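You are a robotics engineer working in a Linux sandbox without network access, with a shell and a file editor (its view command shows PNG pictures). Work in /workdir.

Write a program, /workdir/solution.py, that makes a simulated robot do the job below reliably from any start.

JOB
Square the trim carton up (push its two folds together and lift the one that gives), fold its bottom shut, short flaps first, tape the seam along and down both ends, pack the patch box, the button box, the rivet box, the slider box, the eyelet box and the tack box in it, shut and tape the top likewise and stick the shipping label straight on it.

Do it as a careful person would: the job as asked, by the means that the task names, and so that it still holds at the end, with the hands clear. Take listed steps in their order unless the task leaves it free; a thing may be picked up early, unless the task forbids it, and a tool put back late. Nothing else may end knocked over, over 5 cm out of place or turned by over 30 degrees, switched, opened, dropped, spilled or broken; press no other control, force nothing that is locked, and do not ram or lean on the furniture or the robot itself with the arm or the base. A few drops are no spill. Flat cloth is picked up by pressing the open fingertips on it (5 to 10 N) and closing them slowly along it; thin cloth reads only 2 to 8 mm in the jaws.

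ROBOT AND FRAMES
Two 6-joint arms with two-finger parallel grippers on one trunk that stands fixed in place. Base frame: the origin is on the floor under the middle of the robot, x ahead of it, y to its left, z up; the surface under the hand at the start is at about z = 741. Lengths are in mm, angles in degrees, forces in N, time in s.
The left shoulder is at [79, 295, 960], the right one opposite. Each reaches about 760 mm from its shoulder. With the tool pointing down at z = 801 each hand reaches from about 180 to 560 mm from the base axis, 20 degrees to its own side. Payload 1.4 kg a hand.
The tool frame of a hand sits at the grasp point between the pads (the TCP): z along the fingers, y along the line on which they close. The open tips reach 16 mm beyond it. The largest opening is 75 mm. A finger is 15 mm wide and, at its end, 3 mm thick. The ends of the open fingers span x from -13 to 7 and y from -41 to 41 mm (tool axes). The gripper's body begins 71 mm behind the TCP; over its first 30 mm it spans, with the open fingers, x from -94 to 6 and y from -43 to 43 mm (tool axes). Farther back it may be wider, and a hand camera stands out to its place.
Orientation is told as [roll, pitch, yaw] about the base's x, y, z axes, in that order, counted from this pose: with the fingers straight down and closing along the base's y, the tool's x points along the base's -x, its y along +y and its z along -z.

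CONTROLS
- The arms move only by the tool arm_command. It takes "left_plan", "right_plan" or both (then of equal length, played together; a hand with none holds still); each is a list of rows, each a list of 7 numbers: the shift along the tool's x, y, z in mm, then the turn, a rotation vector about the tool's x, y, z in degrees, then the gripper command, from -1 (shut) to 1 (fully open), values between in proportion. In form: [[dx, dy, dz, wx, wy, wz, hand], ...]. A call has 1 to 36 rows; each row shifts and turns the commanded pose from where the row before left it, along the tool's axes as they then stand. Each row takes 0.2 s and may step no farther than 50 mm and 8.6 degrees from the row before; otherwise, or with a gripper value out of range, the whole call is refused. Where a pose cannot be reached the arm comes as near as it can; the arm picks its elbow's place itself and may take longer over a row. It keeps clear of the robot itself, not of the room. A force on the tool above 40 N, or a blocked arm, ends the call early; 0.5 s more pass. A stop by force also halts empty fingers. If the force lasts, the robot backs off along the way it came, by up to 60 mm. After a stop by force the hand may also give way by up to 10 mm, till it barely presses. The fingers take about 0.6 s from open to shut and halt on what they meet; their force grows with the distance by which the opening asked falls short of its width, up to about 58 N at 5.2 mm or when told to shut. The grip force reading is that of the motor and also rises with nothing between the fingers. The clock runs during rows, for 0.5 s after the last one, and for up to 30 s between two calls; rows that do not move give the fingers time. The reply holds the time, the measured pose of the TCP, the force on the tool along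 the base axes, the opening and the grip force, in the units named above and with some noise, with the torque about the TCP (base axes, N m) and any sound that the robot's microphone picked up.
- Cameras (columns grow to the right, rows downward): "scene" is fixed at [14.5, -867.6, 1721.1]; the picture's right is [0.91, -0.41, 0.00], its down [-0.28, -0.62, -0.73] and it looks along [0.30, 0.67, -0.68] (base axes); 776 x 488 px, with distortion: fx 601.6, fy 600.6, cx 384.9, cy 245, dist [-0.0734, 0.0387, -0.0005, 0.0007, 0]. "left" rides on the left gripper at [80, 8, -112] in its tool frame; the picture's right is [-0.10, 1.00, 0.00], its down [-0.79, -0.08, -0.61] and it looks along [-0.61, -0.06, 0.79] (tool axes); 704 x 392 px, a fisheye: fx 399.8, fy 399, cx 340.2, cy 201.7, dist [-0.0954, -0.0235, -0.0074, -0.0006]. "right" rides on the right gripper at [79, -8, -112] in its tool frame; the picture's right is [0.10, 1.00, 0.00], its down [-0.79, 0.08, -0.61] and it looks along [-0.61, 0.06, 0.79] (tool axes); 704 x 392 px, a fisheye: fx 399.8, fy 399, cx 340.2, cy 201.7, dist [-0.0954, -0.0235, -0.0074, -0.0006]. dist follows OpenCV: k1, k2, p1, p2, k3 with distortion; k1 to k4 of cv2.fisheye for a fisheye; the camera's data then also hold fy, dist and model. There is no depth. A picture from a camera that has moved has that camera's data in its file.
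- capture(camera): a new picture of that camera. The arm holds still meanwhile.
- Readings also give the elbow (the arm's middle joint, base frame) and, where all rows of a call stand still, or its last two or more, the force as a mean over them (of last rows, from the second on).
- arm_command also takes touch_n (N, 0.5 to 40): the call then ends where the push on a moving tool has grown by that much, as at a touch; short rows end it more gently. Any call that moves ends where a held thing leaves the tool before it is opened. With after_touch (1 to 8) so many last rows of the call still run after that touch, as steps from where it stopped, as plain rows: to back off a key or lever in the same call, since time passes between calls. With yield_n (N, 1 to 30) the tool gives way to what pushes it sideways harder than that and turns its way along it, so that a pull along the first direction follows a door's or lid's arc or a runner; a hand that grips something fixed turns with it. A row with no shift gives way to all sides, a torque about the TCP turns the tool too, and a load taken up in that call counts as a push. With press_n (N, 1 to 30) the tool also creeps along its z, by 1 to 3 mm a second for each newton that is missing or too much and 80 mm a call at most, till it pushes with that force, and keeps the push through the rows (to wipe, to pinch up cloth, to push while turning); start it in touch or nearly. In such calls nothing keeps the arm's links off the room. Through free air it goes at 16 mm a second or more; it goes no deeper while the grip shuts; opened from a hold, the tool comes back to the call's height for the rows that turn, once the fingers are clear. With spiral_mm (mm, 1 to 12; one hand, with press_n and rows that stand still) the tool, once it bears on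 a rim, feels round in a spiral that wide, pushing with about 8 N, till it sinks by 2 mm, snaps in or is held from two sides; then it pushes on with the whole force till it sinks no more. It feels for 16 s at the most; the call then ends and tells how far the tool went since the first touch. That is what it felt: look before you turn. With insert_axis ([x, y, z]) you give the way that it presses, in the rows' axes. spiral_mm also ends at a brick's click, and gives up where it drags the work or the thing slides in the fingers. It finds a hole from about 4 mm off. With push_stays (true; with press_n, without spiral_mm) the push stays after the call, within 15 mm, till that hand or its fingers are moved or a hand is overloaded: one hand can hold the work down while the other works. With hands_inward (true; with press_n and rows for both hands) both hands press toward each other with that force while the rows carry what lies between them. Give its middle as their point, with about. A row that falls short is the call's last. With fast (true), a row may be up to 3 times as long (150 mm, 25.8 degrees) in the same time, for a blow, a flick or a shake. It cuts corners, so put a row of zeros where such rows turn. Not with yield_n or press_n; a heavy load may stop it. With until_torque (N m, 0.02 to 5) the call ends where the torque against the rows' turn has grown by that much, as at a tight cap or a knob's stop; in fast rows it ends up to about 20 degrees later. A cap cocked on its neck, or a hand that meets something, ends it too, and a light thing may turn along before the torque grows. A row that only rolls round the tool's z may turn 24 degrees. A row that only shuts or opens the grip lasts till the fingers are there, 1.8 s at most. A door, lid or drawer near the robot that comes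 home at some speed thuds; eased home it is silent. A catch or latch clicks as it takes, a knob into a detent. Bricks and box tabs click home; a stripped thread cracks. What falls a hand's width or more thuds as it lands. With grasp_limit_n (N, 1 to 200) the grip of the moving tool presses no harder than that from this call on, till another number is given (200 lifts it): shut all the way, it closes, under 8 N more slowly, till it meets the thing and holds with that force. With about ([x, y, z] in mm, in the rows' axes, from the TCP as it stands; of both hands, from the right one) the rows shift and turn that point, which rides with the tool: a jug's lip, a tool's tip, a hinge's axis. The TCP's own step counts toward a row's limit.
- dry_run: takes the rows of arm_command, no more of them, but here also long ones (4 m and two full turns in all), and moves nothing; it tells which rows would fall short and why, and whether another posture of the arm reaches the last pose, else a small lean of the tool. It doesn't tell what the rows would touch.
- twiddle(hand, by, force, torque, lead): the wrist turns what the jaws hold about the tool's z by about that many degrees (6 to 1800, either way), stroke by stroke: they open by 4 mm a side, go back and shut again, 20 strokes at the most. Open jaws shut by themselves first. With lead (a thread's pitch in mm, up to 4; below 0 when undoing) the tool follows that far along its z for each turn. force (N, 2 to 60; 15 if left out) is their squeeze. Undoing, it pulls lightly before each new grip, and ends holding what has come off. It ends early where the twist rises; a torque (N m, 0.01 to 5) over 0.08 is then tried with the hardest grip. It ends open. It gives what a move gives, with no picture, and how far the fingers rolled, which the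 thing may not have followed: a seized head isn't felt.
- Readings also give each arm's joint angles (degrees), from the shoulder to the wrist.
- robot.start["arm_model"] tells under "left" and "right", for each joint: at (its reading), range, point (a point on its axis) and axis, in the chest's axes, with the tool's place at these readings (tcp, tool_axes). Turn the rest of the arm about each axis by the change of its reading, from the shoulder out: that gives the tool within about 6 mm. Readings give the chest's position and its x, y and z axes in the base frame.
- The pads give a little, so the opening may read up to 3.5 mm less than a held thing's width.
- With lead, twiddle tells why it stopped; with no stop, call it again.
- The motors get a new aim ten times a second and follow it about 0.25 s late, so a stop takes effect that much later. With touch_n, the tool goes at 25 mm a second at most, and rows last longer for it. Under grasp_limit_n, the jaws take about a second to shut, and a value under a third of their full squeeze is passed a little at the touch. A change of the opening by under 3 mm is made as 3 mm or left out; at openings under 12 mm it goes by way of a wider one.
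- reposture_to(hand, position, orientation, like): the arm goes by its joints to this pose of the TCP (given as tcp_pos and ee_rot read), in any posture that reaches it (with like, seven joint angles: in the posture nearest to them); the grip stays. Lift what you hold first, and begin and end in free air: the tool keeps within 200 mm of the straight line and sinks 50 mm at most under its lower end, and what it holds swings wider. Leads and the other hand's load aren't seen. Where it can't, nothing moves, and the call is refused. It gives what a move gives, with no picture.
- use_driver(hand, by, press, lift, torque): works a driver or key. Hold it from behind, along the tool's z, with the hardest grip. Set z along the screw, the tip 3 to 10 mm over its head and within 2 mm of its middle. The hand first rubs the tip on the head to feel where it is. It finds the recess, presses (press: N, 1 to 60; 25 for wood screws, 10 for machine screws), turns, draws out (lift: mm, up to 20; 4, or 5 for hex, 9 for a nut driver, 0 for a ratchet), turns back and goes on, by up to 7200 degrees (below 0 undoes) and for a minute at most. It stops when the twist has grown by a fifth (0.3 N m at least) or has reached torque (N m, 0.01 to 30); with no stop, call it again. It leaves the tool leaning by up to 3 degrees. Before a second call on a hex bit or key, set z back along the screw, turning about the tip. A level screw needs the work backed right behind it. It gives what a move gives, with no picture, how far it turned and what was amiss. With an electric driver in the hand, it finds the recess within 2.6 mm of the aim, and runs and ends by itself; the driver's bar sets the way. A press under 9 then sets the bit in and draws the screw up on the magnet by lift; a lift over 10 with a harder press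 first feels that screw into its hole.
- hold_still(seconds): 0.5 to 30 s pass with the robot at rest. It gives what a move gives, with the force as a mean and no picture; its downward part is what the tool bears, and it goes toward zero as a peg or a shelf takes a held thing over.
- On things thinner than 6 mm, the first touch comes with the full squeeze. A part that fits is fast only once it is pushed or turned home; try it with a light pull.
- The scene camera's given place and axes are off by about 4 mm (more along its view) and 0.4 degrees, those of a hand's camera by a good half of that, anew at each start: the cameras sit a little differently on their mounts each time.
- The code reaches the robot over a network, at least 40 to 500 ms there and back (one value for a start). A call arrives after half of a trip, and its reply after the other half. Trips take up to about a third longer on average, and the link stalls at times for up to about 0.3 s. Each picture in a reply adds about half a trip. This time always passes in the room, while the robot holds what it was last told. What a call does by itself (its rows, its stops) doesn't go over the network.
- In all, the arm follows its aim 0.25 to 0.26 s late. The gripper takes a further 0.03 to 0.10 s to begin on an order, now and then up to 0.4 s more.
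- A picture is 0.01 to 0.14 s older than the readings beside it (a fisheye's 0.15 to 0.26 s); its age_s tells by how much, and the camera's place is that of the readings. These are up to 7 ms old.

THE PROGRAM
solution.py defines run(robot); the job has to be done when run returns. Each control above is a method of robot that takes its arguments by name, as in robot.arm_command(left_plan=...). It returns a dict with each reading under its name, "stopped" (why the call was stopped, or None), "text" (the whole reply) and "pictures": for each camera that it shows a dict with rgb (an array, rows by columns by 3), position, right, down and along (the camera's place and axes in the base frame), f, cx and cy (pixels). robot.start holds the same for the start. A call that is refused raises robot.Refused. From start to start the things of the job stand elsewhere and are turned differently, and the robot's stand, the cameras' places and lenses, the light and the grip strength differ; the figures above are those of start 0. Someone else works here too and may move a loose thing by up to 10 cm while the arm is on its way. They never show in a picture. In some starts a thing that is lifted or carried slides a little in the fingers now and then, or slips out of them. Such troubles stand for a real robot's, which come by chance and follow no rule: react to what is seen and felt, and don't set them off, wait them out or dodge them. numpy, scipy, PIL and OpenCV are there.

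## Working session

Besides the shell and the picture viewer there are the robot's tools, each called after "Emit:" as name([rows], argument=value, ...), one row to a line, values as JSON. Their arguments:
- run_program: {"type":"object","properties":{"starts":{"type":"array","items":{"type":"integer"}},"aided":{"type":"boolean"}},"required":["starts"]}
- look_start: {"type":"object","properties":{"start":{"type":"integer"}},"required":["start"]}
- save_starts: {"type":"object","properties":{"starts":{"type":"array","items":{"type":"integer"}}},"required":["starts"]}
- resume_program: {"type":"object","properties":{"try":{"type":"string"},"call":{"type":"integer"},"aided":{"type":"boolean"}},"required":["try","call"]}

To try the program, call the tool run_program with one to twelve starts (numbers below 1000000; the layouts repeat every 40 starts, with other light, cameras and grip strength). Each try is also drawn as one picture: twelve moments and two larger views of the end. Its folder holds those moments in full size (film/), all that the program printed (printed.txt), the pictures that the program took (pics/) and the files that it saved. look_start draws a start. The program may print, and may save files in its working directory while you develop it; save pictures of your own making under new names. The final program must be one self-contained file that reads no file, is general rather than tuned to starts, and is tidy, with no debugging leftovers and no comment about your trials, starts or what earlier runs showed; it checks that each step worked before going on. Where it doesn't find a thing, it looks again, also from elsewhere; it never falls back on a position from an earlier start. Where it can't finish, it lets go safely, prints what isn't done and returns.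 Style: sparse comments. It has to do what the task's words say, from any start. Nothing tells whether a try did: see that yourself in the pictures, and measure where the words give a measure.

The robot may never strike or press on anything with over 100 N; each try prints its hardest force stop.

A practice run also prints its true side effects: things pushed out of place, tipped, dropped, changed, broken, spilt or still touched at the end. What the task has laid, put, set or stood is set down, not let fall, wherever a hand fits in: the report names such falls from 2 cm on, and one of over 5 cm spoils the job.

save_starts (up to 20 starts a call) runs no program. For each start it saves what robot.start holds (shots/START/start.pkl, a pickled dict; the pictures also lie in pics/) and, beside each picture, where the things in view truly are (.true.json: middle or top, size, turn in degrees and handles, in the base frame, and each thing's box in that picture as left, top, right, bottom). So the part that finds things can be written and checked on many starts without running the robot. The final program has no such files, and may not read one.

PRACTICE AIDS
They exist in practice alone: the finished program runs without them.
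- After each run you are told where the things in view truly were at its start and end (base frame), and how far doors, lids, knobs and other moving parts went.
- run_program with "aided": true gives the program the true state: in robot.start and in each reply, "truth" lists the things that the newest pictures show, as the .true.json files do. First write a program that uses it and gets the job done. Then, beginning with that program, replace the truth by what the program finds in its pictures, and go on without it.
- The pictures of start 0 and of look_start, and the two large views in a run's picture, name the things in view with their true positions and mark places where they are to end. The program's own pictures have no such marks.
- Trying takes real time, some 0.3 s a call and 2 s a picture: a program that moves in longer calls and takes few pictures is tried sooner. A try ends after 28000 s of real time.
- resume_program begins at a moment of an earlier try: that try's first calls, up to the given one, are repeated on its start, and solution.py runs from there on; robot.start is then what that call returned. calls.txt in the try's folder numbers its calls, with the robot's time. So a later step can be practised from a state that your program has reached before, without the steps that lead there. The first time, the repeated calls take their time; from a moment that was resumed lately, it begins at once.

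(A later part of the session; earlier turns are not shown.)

```bash
cd /workdir && cat > report.sh <<'E'
#!/bin/bash
for s in $1; do f=tmp/mock_$s.txt; echo "-- $s: $(grep -E 'mock ok|Failed|Error' $f | tail -1 | sed 's/, [0-9]* s.*//') $(grep -E ', in [a-z_]+$' $f | sed 's/.*in //' | tail -n +4 | tr '\n' '>') sh$(grep -c ' shift ' $f) $(grep 'flat carton' $f | tail -1 | sed 's/.*to //') $(grep '^!' $f | sed -E 's/[^ ]*load-carton[^ ]*//g' | grep -E "=(-[0-9]+|[0-${2:-3}])( |$)" | grep -v -E "${3:-zzz}" | head -3 | cut -c2-50 | tr '\n' ' ')"; done
E
grep -E "^!|^==" tmp/mock_0.txt | cut -c1-140 | sed -n '6,34p'; ./report.sh "$(seq 0 29)" | grep -E "#|Fail"
```

```text
== 5 fold the short bottom flaps: call 198, t=321 (real 1)
== 6 fold the long bottom flaps: call 236, t=380 (real 1)
! #259 r:load-carton3=-11
! #260 r:load-carton3=-12 r:load-carton7=-12
! #261 r:load-carton6=-12 r:load-carton7=-11
! #262 r:load-carton6=-10 r:load-carton7=-12
! #264 r:load-carton7=-10
! #266 r:load-carton7=-12
! #268 r:load-carton5=-12
! #269 r:load-carton5=-9 r:load-carton6=-12
! #270 r:load-carton6=-12
! #271 r:load-carton6=-12 r:load-carton5=-10
! #272 r:load-carton1=-12 r:load-carton5=-12 r:load-carton6=-11 guard:arm/finger=52
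! #273 guard:arm/finger=50
! #274 guard:arm/finger=52
! #275 guard:arm/finger=52
! #276 guard:arm/finger=53
! #277 guard:arm/finger=55
! #278 r:load-carton1=-10
! #279 r:load-carton1=-11
! #280 r:load-carton1=-12
== 7 tape the bottom: call 298, t=503 (real 2)
== 8 turn the carton over: call 330, t=574 (real 3)
! #354 l:cam-carton5=6
! #355 l:cam-carton5=6
! #356 l:cam-carton5=6
== 9 pack the patch box: call 359, t=621 (real 1)
! #371 l:cam-carton5=5
! #372 l:cam-carton5=6
-- 0: mock ok  sh5 400,-95,747 0 room 22  #373 l:cam-carton5=5 l:arm-carton7=-1  #374 l:cam-carton5=5 l:arm-carton7=-1  #375 l:cam-carton5=5 l:arm-carton7=-1 
-- 1: mock ok  sh5 370,-95,747 0 room 22  #356 l:cam-carton5=5 l:arm-carton7=-1  #357 l:cam-carton5=5 l:arm-carton7=-1  #358 l:cam-carton5=5 l:arm-carton7=-1 
-- 2: mock ok  sh3 385,-95,747 0 room 22  #357 l:cam-carton5=5 l:arm-carton7=-1  #358 l:cam-carton5=5 l:arm-carton7=-1  #359 l:cam-carton5=5 l:arm-carton7=-1 
-- 3: mock ok  sh5 400,-95,747 0 room 22  #364 l:cam-carton5=3  #379 l:cam-carton5=5 l:arm-carton7=-1  #380 l:cam-carton5=5 l:arm-carton7=-1 
-- 4: mock ok  sh6 400,-110,747 0 room 25  #383 l:cam-carton5=5 l:arm-carton7=-1  #384 l:cam-carton5=5 l:arm-carton7=-1  #385 l:cam-carton5=5 l:arm-carton7=-1 
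-- 5: mock ok  sh3 400,-95,747 0 room 22  #357 l:cam-carton5=5 l:arm-carton7=-1  #358 l:cam-carton5=5 l:arm-carton7=-1  #359 l:cam-carton5=5 l:arm-carton7=-1 
-- 6: mock ok  sh5 385,-95,747 0 room 22  #356 l:cam-carton5=5 l:arm-carton7=-1  #357 l:cam-carton5=5 l:arm-carton7=-1  #358 l:cam-carton5=5 l:arm-carton7=-1 
-- 7: mock ok  sh6 370,-95,747 0 room 22  #372 l:cam-carton5=5 l:arm-carton7=-1  #373 l:cam-carton5=5 l:arm-carton7=-1  #374 l:cam-carton5=5 l:arm-carton7=-1 
-- 8: mock ok  sh5 310,-110,747 0 room 22  #385 l:cam-carton5=5 l:arm-carton7=-1  #386 l:cam-carton5=5 l:arm-carton7=-1  #387 l:cam-carton5=5 l:arm-carton7=-1 
-- 9: mock ok  sh5 385,-95,747 0 room 22  #384 l:cam-carton5=5 l:arm-carton7=-1  #385 l:cam-carton5=5 l:arm-carton7=-1  #386 l:cam-carton5=5 l:arm-carton7=-1 
-- 10: mock ok  sh4 385,-110,747 0 room 25  #372 l:cam-carton5=5 l:arm-carton7=-1  #373 l:cam-carton5=5 l:arm-carton7=-1  #374 l:cam-carton5=5 l:arm-carton7=-1 
-- 11: mock ok  sh3 310,-110,747 0 room 22  #358 l:cam-carton5=5 l:arm-carton7=-1  #359 l:cam-carton5=5 l:arm-carton7=-1  #360 l:cam-carton5=5 l:arm-carton7=-1 
-- 12: mock ok  sh7 370,-95,747 0 room 21  #411 l:cam-carton5=5 l:arm-carton7=-2  #412 l:cam-carton5=5 l:arm-carton7=-2  #413 l:cam-carton5=5 l:arm-carton7=-1 
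-- 13: mock ok  sh5 370,-95,747 0 room 22  #101 l:body-boxes0=0  #344 l:cam-carton5=5 l:arm-carton7=-1  #345 l:cam-carton5=5 l:arm-carton7=-1 
-- 14: mock ok  sh5 310,-110,747 0 room 22  #85 l:cam-fixed0=2  #86 l:cam-fixed0=-5  #87 l:cam-fixed0=-6 
-- 15: mock ok  sh6 400,-110,747 0 room 24  #371 l:cam-carton5=5 l:arm-carton7=-1  #372 l:cam-carton5=5 l:arm-carton7=-1  #373 l:cam-carton5=5 l:arm-carton7=-1 
-- 16: mock ok  sh5 355,-95,747 0 room 21  #372 l:cam-carton5=5 l:arm-carton7=-1  #373 l:cam-carton5=5 l:arm-carton7=-1  #374 l:cam-carton5=5 l:arm-carton7=-1 
-- 17: mock ok  sh5 400,-95,747 0 room 22  #384 l:cam-carton5=5 l:arm-carton7=-1  #385 l:cam-carton5=5 l:arm-carton7=-1  #386 l:cam-carton5=5 l:arm-carton7=-1 
-- 18: mock ok  sh3 355,-110,747 0 room 24  #358 l:cam-carton5=5 l:arm-carton7=-1  #359 l:cam-carton5=5 l:arm-carton7=-1  #360 l:cam-carton5=5 l:arm-carton7=-1 
-- 19: mock ok  sh5 400,-95,747 0 room 22  #142 l:body-boxes0=0  #385 l:cam-carton5=5 l:arm-carton7=-1  #386 l:cam-carton5=5 l:arm-carton7=-1 
-- 20: mock ok  sh4 400,-95,747 0 room 22  #345 l:cam-carton5=5 l:arm-carton7=-1  #346 l:cam-carton5=5 l:arm-carton7=-1  #347 l:cam-carton5=5 l:arm-carton7=-1 
-- 21: mock ok  sh6 400,-95,747 0 room 22  #406 l:cam-carton5=5 l:arm-carton7=-1  #407 l:cam-carton5=5 l:arm-carton7=-1  #408 l:cam-carton5=5 l:arm-carton7=-1 
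-- 22: mock ok  sh2 310,-95,747 0 room 3  #59 r:cam-fixed0=-18  #60 r:cam-fixed0=-20  #61 r:cam-fixed0=-20 
-- 23: mock ok  sh4 400,-95,747 0 room 22  #357 l:cam-carton5=5 l:arm-carton7=-1  #358 l:cam-carton5=5 l:arm-carton7=-1  #359 l:cam-carton5=5 l:arm-carton7=-1 
-- 24: mock ok  sh6 355,-110,747 0 room 24  #400 l:cam-carton5=5 l:arm-carton7=-1  #401 l:cam-carton5=5 l:arm-carton7=-1  #402 l:cam-carton5=5 l:arm-carton7=-1 
-- 25: mock ok  sh2 385,-95,747 0 room 22  #345 l:cam-carton5=5 l:arm-carton7=-1  #346 l:cam-carton5=5 l:arm-carton7=-1  #347 l:cam-carton5=5 l:arm-carton7=-1 
-- 26: mock ok  sh6 400,-95,747 0 room 22  #386 l:cam-carton5=5 l:arm-carton7=-1  #387 l:cam-carton5=5 l:arm-carton7=-1  #388 l:cam-carton5=5 l:arm-carton7=-1 
-- 27: mock ok  sh7 385,-95,747 0 room 22  #385 l:cam-carton5=5 l:arm-carton7=-1  #386 l:cam-carton5=5 l:arm-carton7=-1  #387 l:cam-carton5=5 l:arm-carton7=-1 
-- 28: mock ok  sh4 355,-110,747 0 room 24  #369 l:cam-carton5=5 l:arm-carton7=-1  #370 l:cam-carton5=5 l:arm-carton7=-1  #371 l:cam-carton5=5 l:arm-carton7=-1 
-- 29: Failed: the label is out of reach carry_out>lay_label>take_label> sh5 400,-95,747 0 room 22  #388 l:cam-carton5=5 l:arm-carton7=-1  #389 l:cam-carton5=5 l:arm-carton7=-1  #390 l:cam-carton5=5 l:arm-carton7=-1 
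```

```bash
cd /workdir/tmp && sed -i 's/s\/\[^ \]\*load-carton\[^ \]\*\/\/g/s\/[^ ]*(load-carton|arm-carton7|cam-carton5)[^ ]*\/\/g/' ../report.sh && export OMP_NUM_THREADS=1 && cat > q8.py <<'E'
from st import *
rows=[(-140,35,-3),(-175,25,-3),(-175,-43,-3),(-136,-49,-3,5),(-48,12,7,1,-10),(30,12,15,1,-7),(92,12,33,1,-6),(124,10,47,0,-2),(136,-4,51),(136,-22,52),(134,-24,52,-5,-1),(134,-35,51,-6,-2),(134,-46,47,-6,-2),(170,-36,34)]
for run,n in (('092_start20',260),('092_start20',658),('092_start23',280)):
  job=jobat(run,n); a=job.arms; print(run,n)
  for x,y,yaw in ((412,-52,52),(423,-52,50),(420,-52,52),(423,-52,53),(420,-65,52),(420,-40,52)):
    C=job.carton.rested((x,y),upright(yaw)); plan=Taping(a,C,job.gun_held); mj=(99,);mc=(99,); g=[]
    qs=[a.solve('right',*plan.gun(*r)[:2]) for r in rows]
    for q,r in zip(qs,rows):
        m=np.minimum(q-a.kin['right'].lim[:,0],a.kin['right'].lim[:,1]-q); mj=min(mj,(int(m.min()),int(m.argmin()))); mc=min(mc,nearest(a,'right',q,['fixed'],1)[0])
    a.grip['left']=SHUT
    for lean,tilt in ((35,30),(35,20),(35,10),(42,20),(28,20)):
        pose,tip=fingertip_on_flap(C,0,90,34,lean,0,tilt,0); ql=a.solve('left',*pose[:2])
        if ql is None: g.append('-'); continue
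        P,r=a.spheres('left',ql); ds=[];dl=[]
        for q in qs[5:]:
            Q,t=a.spheres('right',q); d=cdist(P,Q)-r[:,None]-t; dl.append(d.min()); d[:,len(Q)-15-len(a.load['right']):len(Q)-15]=999; ds.append(d.min())
        g.append('%d/%d(%d)'%(min(ds),min(dl),a.kin['left'].margin(ql)))
    print(' ',x,y,yaw,mj,mc[0],g)
job=jobat('092_start29',640); a=job.arms; job.expect(job.carton.rested((420,0),upright(-15)))
for label in (job.label,(V(643,-555,815),rz(-141))):
  a.room['feeder']=feeder_blocks(label)[:1]; a.room['gun']=gun_blocks(*job.gun_home); a.grip['right']=opening(28)
  for pitch in (25,15):
    print([(side,int(a.ease('right',[label_grip(label, side, pitch, off, up) for off, up in ((45, 10), (25, 0), (0, 0), (6, 14), (30, 50))]))) for side in (0,-10,-20,-30,-40)])
E
python3 q8.py
```

```text
092_start20 260
  412 -52 52 (22, 4) 13 ['52/36(46)', '43/39(23)', '-', '48/46(23)', '37/33(24)']
  423 -52 50 (23, 4) 30 ['37/20(42)', '29/26(16)', '-', '34/33(15)', '23/18(17)']
  420 -52 52 (24, 4) 20 ['50/33(45)', '41/37(21)', '-', '46/44(21)', '35/30(21)']
  423 -52 53 (25, 4) 20 ['54/37(46)', '45/41(22)', '-', '50/48(22)', '39/34(22)']
  420 -65 52 (23, 4) 18 ['58/37(46)', '48/44(21)', '-', '54/52(21)', '43/37(21)']
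  420 -40 52 (24, 4) 23 ['42/26(45)', '33/30(21)', '-', '39/37(20)', '28/23(22)']
092_start20 658
  412 -52 52 (22, 4) 13 ['58/35(46)', '54/35(42)', '46/34(17)', '57/40(38)', '50/31(42)']
  423 -52 50 (23, 4) 30 ['43/26(44)', '39/20(36)', '25/24(3)', '42/23(34)', '35/17(37)']
  420 -52 52 (24, 4) 20 ['56/35(45)', '51/33(40)', '44/32(13)', '54/37(38)', '48/29(40)']
  423 -52 53 (25, 4) 20 ['61/35(46)', '56/38(41)', '48/37(14)', '60/42(38)', '53/34(41)']
  420 -65 52 (23, 4) 18 ['65/35(46)', '60/42(40)', '47/41(11)', '64/45(38)', '57/38(40)']
  420 -40 52 (24, 4) 23 ['48/29(45)', '43/25(40)', '36/24(14)', '46/29(38)', '40/20(41)']
092_start23 280
  412 -52 52 (26, 4) 13 ['61/36(49)', '51/49(31)', '-', '56/55(31)', '46/40(31)']
  423 -52 50 (26, 4) 28 ['46/29(47)', '37/34(25)', '-', '42/41(24)', '31/26(25)']
  420 -52 52 (27, 4) 20 ['58/36(48)', '49/46(29)', '-', '54/52(29)', '43/39(29)']
  423 -52 53 (28, 4) 20 ['63/36(49)', '53/50(30)', '-', '58/57(30)', '48/40(29)']
  420 -65 52 (27, 4) 18 ['66/36(49)', '57/50(29)', '-', '62/60(30)', '51/40(28)']
  420 -40 52 (27, 4) 22 ['51/35(48)', '42/39(29)', '-', '47/46(29)', '36/33(29)']
[(0, -99), (-10, 21), (-20, 20), (-30, 18), (-40, 23)]
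[(0, -99), (-10, -5), (-20, -5), (-30, -5), (-40, -2)]
[(0, -99), (-10, -99), (-20, 21), (-30, 21), (-40, 17)]
[(0, -99), (-10, -1), (-20, -5), (-30, -5), (-40, -5)]
```

```bash
cd /workdir && export OMP_NUM_THREADS=1 && cat > t3.py <<'E'
def run(robot):
    job = mkjob(robot); play(job, 0, 0); job.clear_work_area(job.shift_one, 5)
    print(show(job.carton), {n: I(b[0][:2]) for n, b in job.boxes.items()})
    for yaw in (0, 8, -8):
        print("yaw", yaw, list(range(-110, 41, 15)))
        for x in range(400, 279, -20):
            print(x, [int(job.squaring_room(job.carton.rested((x, y), lying(yaw)))) for y in range(-110, 41, 15)])
E
V=1 DRY=1 S=22 python3 mk.py t3.py | tail -27; grep -E "^!|flat|drag|^== [0-3]" tmp/mock_22.txt | head -40 | cut -c1-100
```

```text
#57 eyelet box 470,500,755 120 h28 e 211,-116,1 70.0 tilt 0
C 324,-42,747 yaw -18 up 0,-100,0 sh 2 fl 0,0,0,0|0,0,0,0 {'patch box': '509,376', 'button box': '219,426', 'rivet box': '330,560', 'slider box': '375,470', 'eyelet box': '470,500', 'tack box': '391,335'}
yaw 0 [-110, -95, -80, -65, -50, -35, -20, -5, 10, 25, 40]
400 [-19, -19, -19, -20, -32, -32, -32, -32, -99, -99, -99]
380 [-19, -19, -19, -20, -32, -32, -32, -32, -32, -99, -99]
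360 [-19, -19, -19, -20, -22, -32, -32, -32, -32, -99, -99]
340 [-12, -4, -4, -20, -22, -32, -32, -32, -32, -32, -99]
320 [0, 0, 0, 0, 0, 2, -8, -25, -25, -25, -25]
300 [5, 5, 5, 5, 5, 5, -2, -20, -25, -25, -15]
280 [-34, -34, -34, -34, -34, -34, -34, -34, -34, -34, -34]
yaw 8 [-110, -95, -80, -65, -50, -35, -20, -5, 10, 25, 40]
400 [-19, -19, -19, -32, -32, -32, -32, -32, -32, -32, -99]
380 [-19, -19, -19, -32, -32, -32, -32, -32, -32, -32, -99]
360 [-19, -19, -19, -32, -32, -32, -32, -32, -32, -32, -32]
340 [-19, -19, -19, -32, -32, -32, -32, -32, -32, -32, -32]
320 [-45, -45, -45, -45, -45, -45, -45, -45, -45, -45, -45]
300 [-68, -68, -68, -68, -68, -68, -68, -68, -68, -68, -68]
280 [-68, -68, -68, -68, -68, -68, -68, -68, -68, -68, -68]
yaw -8 [-110, -95, -80, -65, -50, -35, -20, -5, 10, 25, 40]
400 [-23, -19, -19, -19, -22, -23, -99, -99, -99, -99, -99]
380 [-22, -4, -4, -8, -22, -23, -29, -99, -99, -99, -99]
360 [0, 0, 0, 0, 0, 0, -4, -11, -99, -99, -99]
340 [0, 0, 0, 1, 1, 0, -4, -25, -25, -99, -99]
320 [-38, -38, -38, -38, -38, -38, -38, -38, -38, -99, -99]
300 [-68, -68, -68, -68, -68, -68, -68, -68, -68, -68, -99]
280 [-68, -68, -68, -68, -68, -68, -68, -68, -68, -68, -99]

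== 0 look the table over: call 30, t=43 (real 1)
#57 flat carton from 324,-42,747 -18 room -68 to 310,-95,747 0 room 3
! #59 r:cam-fixed0=-18
! #60 r:cam-fixed0=-20
#60 drag 0.1 lag [-0.2 -0.4  0. ] [-0.3 -0.4  0. ]
! #61 r:cam-fixed0=-20
#61 drag 0.3 lag [ 0.  -0.1  0. ] [-0.2 -0.1  0. ]
! #62 r:cam-fixed0=-17
#62 drag 0.6 lag [0.1 0.  0. ] [-0.1  0.1  0. ]
! #63 r:cam-fixed0=-10
#63 drag 0.8 lag [0.1 0.1 0. ] [-0.1  0.1  0. ]
! #64 r:cam-fixed0=0
#64 drag 0.9 lag [0.1 0.1 0. ] [-0.1  0.1  0. ]
#65 drag 1.0 lag [0.1 0.1 0. ] [-0.1  0.1  0. ]
#66 drag 1.0 lag [0.1 0.1 0. ] [-0.1  0.1  0. ]
#70 flat carton from 310,-95,747 0 room 3 to 310,-95,747 0 room 3
== 1 make room for the carton: call 70, t=100 (real 3)
#70 flat carton from 310,-95,747 0 room 3 to 310,-95,747 0 room 3
== 2 square the carton up: call 106, t=167 (real 3)
== 3 stand it bottom up: call 123, t=208 (real 2)
! #232 r:load-carton3=-11
! #233 r:load-carton3=-12 r:load-carton7=-12
! #234 r:load-carton6=-12 r:load-carton7=-11
! #235 r:load-carton6=-10 r:load-carton7=-12
! #237 r:load-carton7=-10
! #239 r:load-carton7=-12
! #241 r:load-carton5=-12
! #242 r:load-carton5=-9 r:load-carton6=-12
! #243 r:load-carton6=-12
! #244 r:load-carton6=-12 r:load-carton5=-10
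! #245 r:load-carton1=-12 r:load-carton5=-12 r:load-carton6=-11 guard:arm/finger=52
! #246 guard:arm/finger=50
! #247 guard:arm/finger=52
! #248 guard:arm/finger=52
! #249 guard:arm/finger=53
! #250 guard:arm/finger=55
! #251 r:load-carton1=-10
! #252 r:load-carton1=-11
! #253 r:load-carton1=-12
! #293 r:finger-feeder0=8
```

View /workdir/shots/22/pics/000_scene.png

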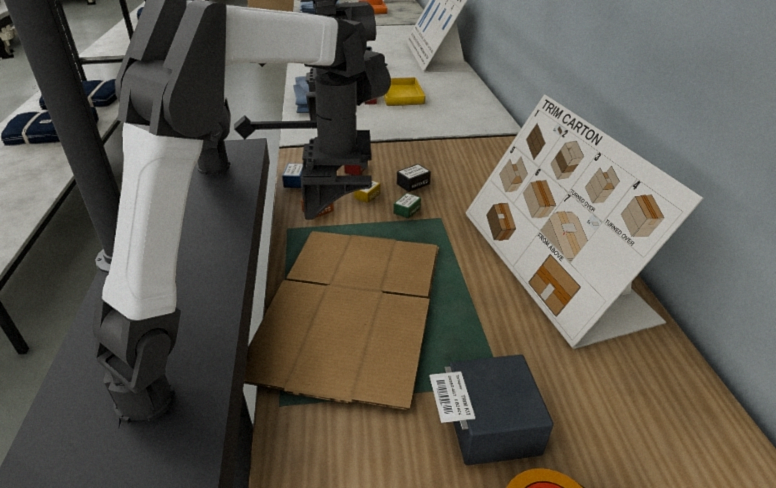

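```bash
cd /workdir/tmp && export OMP_NUM_THREADS=1 && grep -h "would meet" ../runs/0[6-9]*/log.txt | grep -o "would meet [a-z' ]*" | sort | uniq -c; grep -H "would meet the other" ../runs/0[6-9]*/log.txt | cut -c1-120 | head; cat > q9.py <<'E'
from st import *
out=[]
for d in sorted(glob.glob('../runs/0[89][0-9]_start*')):
    run=d.split('/')[-1]
    if int(run[:3])<88 or not os.path.exists(d+'/log.txt'): continue
    L=[l for l in open(d+'/log.txt') if re.search(r'roll \((136, -4|136, -22|134, -24|134, -35)',l)]; S=states(run); states_=states; states=lambda r:S
    cur=None
    for l in L:
        n=int(l.split()[0][1:]); job=jobat(run,n); a=job.arms
        if '136, -4' in l: cur=[run,n,int(job.carton.yaw),999,999]; out.append(cur)
        q={s:a.motors(s,a.sent[s]) for s in SIDES}; a.kin=a.nominal; a.load['right']=np.zeros((0,4))
        (P,r),(Q,t)=(a.spheres(s,q[s]) for s in SIDES); cur[3]=min(cur[3],int((cdist(P,Q)-r[:,None]-t).min())); cur[4]=min(cur[4],nearest(a,'right',q['right'],['fixed'],1)[0][0])
    states=states_
print(len(out)); print(sorted(out,key=lambda r:r[3])[:6]); print(sorted(out,key=lambda r:r[4])[:8]); print(np.percentile([r[3] for r in out],(10,50,90)),np.percentile([r[4] for r in out],(10,50,90)))
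E
python3 q9.py
```

```text
     15 would meet the other arm
     23 would meet the robot's body
../runs/066_start12/log.txt:(-20, 15, 0) right hand would fall short: row 1, 2, 3 (row 1: the arm would meet the other a
../runs/066_start12/log.txt:right hand out of reach, approached as far as the arm can: row 1 (row 1: the arm would meet 
../runs/067_start12/log.txt:  SHORT #376 right row 7 (row 7: the arm would meet the other arm; short by 9.0 mm and 4.0 d
../runs/076_start0/log.txt:  SHORT #265 right row 16 (row 16: the arm would meet the other arm; short by 9.0 mm and 1.0 
../runs/076_start5/log.txt:  SHORT #230 right row 14 (row 14: the arm would meet the other arm; short by 7.0 mm and 1.0 
../runs/076_start9/log.txt:  SHORT #299 right row 16 (row 16: the arm would meet the other arm; short by 7.0 mm and 1.0 
../runs/081_start1/log.txt:  SHORT #237 right row 2 (row 2: the arm would meet the other arm; short by 3.0 mm and 1.0 de
../runs/081_start1/log.txt:  SHORT #238 right row 5 (row 5: the arm would meet the other arm; short by 7.0 mm and 1.0 de
../runs/081_start1/log.txt:  SHORT #239 right row 2 (row 2: the arm would meet the other arm; short by 8.0 mm and 1.0 de
../runs/081_start1/log.txt:  SHORT #240 right row 1 (row 1: the arm would meet the other arm; short by 7.0 mm and 1.0 de
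53
[['088_start6', 591, 50, 41, 21], ['088_start7', 591, 50, 42, 22], ['090_start14', 601, 50, 42, 26], ['090_start2', 291, 51, 42, 10], ['090_start2', 647, 51, 43, 13], ['090_start9', 655, 50, 43, 10]]
[['092_start20', 331, 53, 58, -12], ['092_start27', 320, 51, 54, -11], ['090_start12', 362, 52, 49, -9], ['092_start20', 267, 52, 56, -9], ['088_start0', 290, 52, 57, -8], ['089_start0', 290, 52, 57, -8], ['092_start20', 663, 51, 50, -8], ['088_start11', 300, 51, 54, -4]]
[43.2 48.  54.8] [-8.  8. 21.]
```

```bash
cd /workdir && export OMP_NUM_THREADS=1 && python3 - <<'E'
import sys; sys.path.insert(0,'tmp')
from ed import *
sub('src/f_job.py','return (423, max(-52, footprint(self.arms.room["feeder"])[:, 1].max() + 155)), 50','return (423, max(-56, footprint(self.arms.room["feeder"])[:, 1].max() + 155)), 52')
sub('src/i_label.py','for side in (0, 10, 20, -10, 30)','for side in (0, 10, 20, -10, -20, 30, -30)')
sub('src/f_job.py','itertools.product((0, 35), (0, -12, -24)), key=lambda how, s=s: how[1] / 20 + min(','itertools.product((0, 35, -35), (0, -12, -24, 12)), key=lambda how, s=s: -abs(how[1]) / 20 + min(')
sub('src/g_tape.py','''            self.settle(*self.taping_place(), 22, 4)
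            rest = self.gun
''','''            self.settle(*self.taping_place(), *((13, 2.5) if self.tape_tried else (22, 4)))
            rest = self.gun
''')
sub('src/g_tape.py','''            plan = Taping(self.arms, self.carton, self.gun_held)
''','''            plan, self.tape_tried = Taping(self.arms, self.carton, self.gun_held), True
''')
sub('src/f_job.py','self.taped = self.label_tried = False','self.taped = self.tape_tried = self.label_tried = False')
sub('src/f_job.py','self.loose, self.taped = (1, 3), False','self.loose, self.taped, self.tape_tried = (1, 3), False, False')
E
./allmock.sh "14 22 29 1"; ./report.sh "14 22 29 1" 5; sed -n '/== 18/,$p' tmp/mock_29.txt | cut -c1-120
```

```text
-- 14: mock ok  sh5 310,-110,747 0 room 22 
-- 22: mock ok  sh2 310,-95,747 0 room 3  #64 r:body-feeder1=0  #65 r:body-feeder1=-9 r:finger-feeder1=7  #66 r:finger-feeder1=7 r:body-feeder1=-9 
-- 29: mock ok  sh5 400,-95,747 0 room 22  #638 r:finger-gun1=4  #639 r:finger-gun1=4  #640 r:finger-gun1=5 
-- 1: mock ok  sh5 370,-95,747 0 room 22 
== 18 put the tape gun back: call 618, t=1069 (real 0)
#618 clamp [27. 23.] ((-1, 50), (-1, -40))
#621 carry
#622 carry
#626 watch C 420,-25,794 yaw 37 up 0,0,100 sh 93 fl 90,95,90,95|90,95,90,95 e -30,200,45 4.3 sh 91 fl 90,95,90,0
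#626 clamp [22. 23.] ((-1, 0), (-1, 30))
#629 carry
#630 carry
#634 watch C 420,0,794 yaw -15 up 0,0,100 sh 93 fl 90,95,90,95|90,95,90,95 e -30,225,45 -47.7 sh -85 fl 90,95,0,0
#637 label 643,-555,815 -141 e 0,0,0 0.0 tilt 0
! #638 r:finger-gun1=4
! #639 r:finger-gun1=4
! #640 r:finger-gun1=5
#651 label 381,10,846 -105 e -478,-399,32 36.0 tilt 0
! #655 guard:finger/finger=2
#660 label 381,10,846 -105 e -478,-399,32 36.0 tilt 0
== 19 lay the label on: call 660, t=1151 (real 2)
#662 label 381,10,846 -105 e -478,-399,32 36.0 tilt 0
#672 label 381,10,846 -105 e -478,-399,32 36.0 tilt 0
#675 watch C 420,0,794 yaw -15 up 0,0,100 sh 93 fl 90,95,90,95|90,95,90,95 e -30,225,45 -47.7 sh -85 fl 90,95,0,0
== 20 press the label down: call 675, t=1190 (real 1)
```

```bash
cd /workdir && export OMP_NUM_THREADS=1 && python3 - <<'E'
import sys; sys.path.insert(0,'tmp')
from ed import *
between('src/f_job.py','''        with arms.supposing(SHUT, "carton", "table"):
            how =''','''            felt = {s: 0.25''','''
        def slant(s, near):
            """The room, and the best pitches at the start and at the goal, of a fingertip that is set near toward the robot."""
            rooms, pitches = zip(*(max((min(15, arms.ease(s, [Squaring(at).on_top(s, near, pitch, h)[0] for h in (0, 55)])) - abs(pitch) / 20, pitch)
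                                       for pitch in (0, -12, -24, 12, 24)) for at in (carton, goal)))
            return min(rooms), (near, pitches)

        def pressing(at, f, force, h=8):
            aims = {s: Squaring(at).on_top(s, near, np.interp(f, (0, 1), pitches), h) for s, (near, pitches) in how.items()}
            return {s: arms.bend(s, pose, lag[s] - EZ * force, tip) for s, (pose, tip) in aims.items()}

        with arms.supposing(SHUT, "carton", "table"):
            how = {s: best(slant(s, near) for near in (0, 35, -20, -35)) for s in SIDES}
        arms.travel(grip=SHUT, **pressing(carton, 0, 0, 55))
        arms.room["carton"] = []
        arms.go(step=12, **pressing(carton, 0, 8))
        for f in (0.15, 0.35, 0.55, 0.75, 0.9, 1, 1):
            at = carton.rested(carton.centre + (goal.centre - carton.centre) * f, lying(carton.yaw + (goal.yaw - carton.yaw) * f * f))
            arms.go(step=12, **pressing(at, f * f, 8))
''')
sub('src/f_job.py','pressing(goal, 0, 55)','pressing(goal, 1, 0, 55)')
E
./allmock.sh "14 22 29 8"; ./report.sh "14 22 29 8" 5; NOMOCK=1 python3 mk.py t1.py
```

```text
-- 14: mock ok  sh5 310,-110,747 0 room 22 
-- 22: mock ok  sh2 310,-95,747 0 room 3  #338 l:finger-fixed0=8 l:cam-fixed0=4  #339 l:cam-fixed0=4  #340 l:cam-fixed0=4 
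-- 29: mock ok  sh5 400,-95,747 0 room 22  #638 r:finger-gun1=4  #639 r:finger-gun1=4  #640 r:finger-gun1=5 
-- 8: mock ok  sh5 310,-110,747 0 room 22  #652 guard:finger/finger=2 
```

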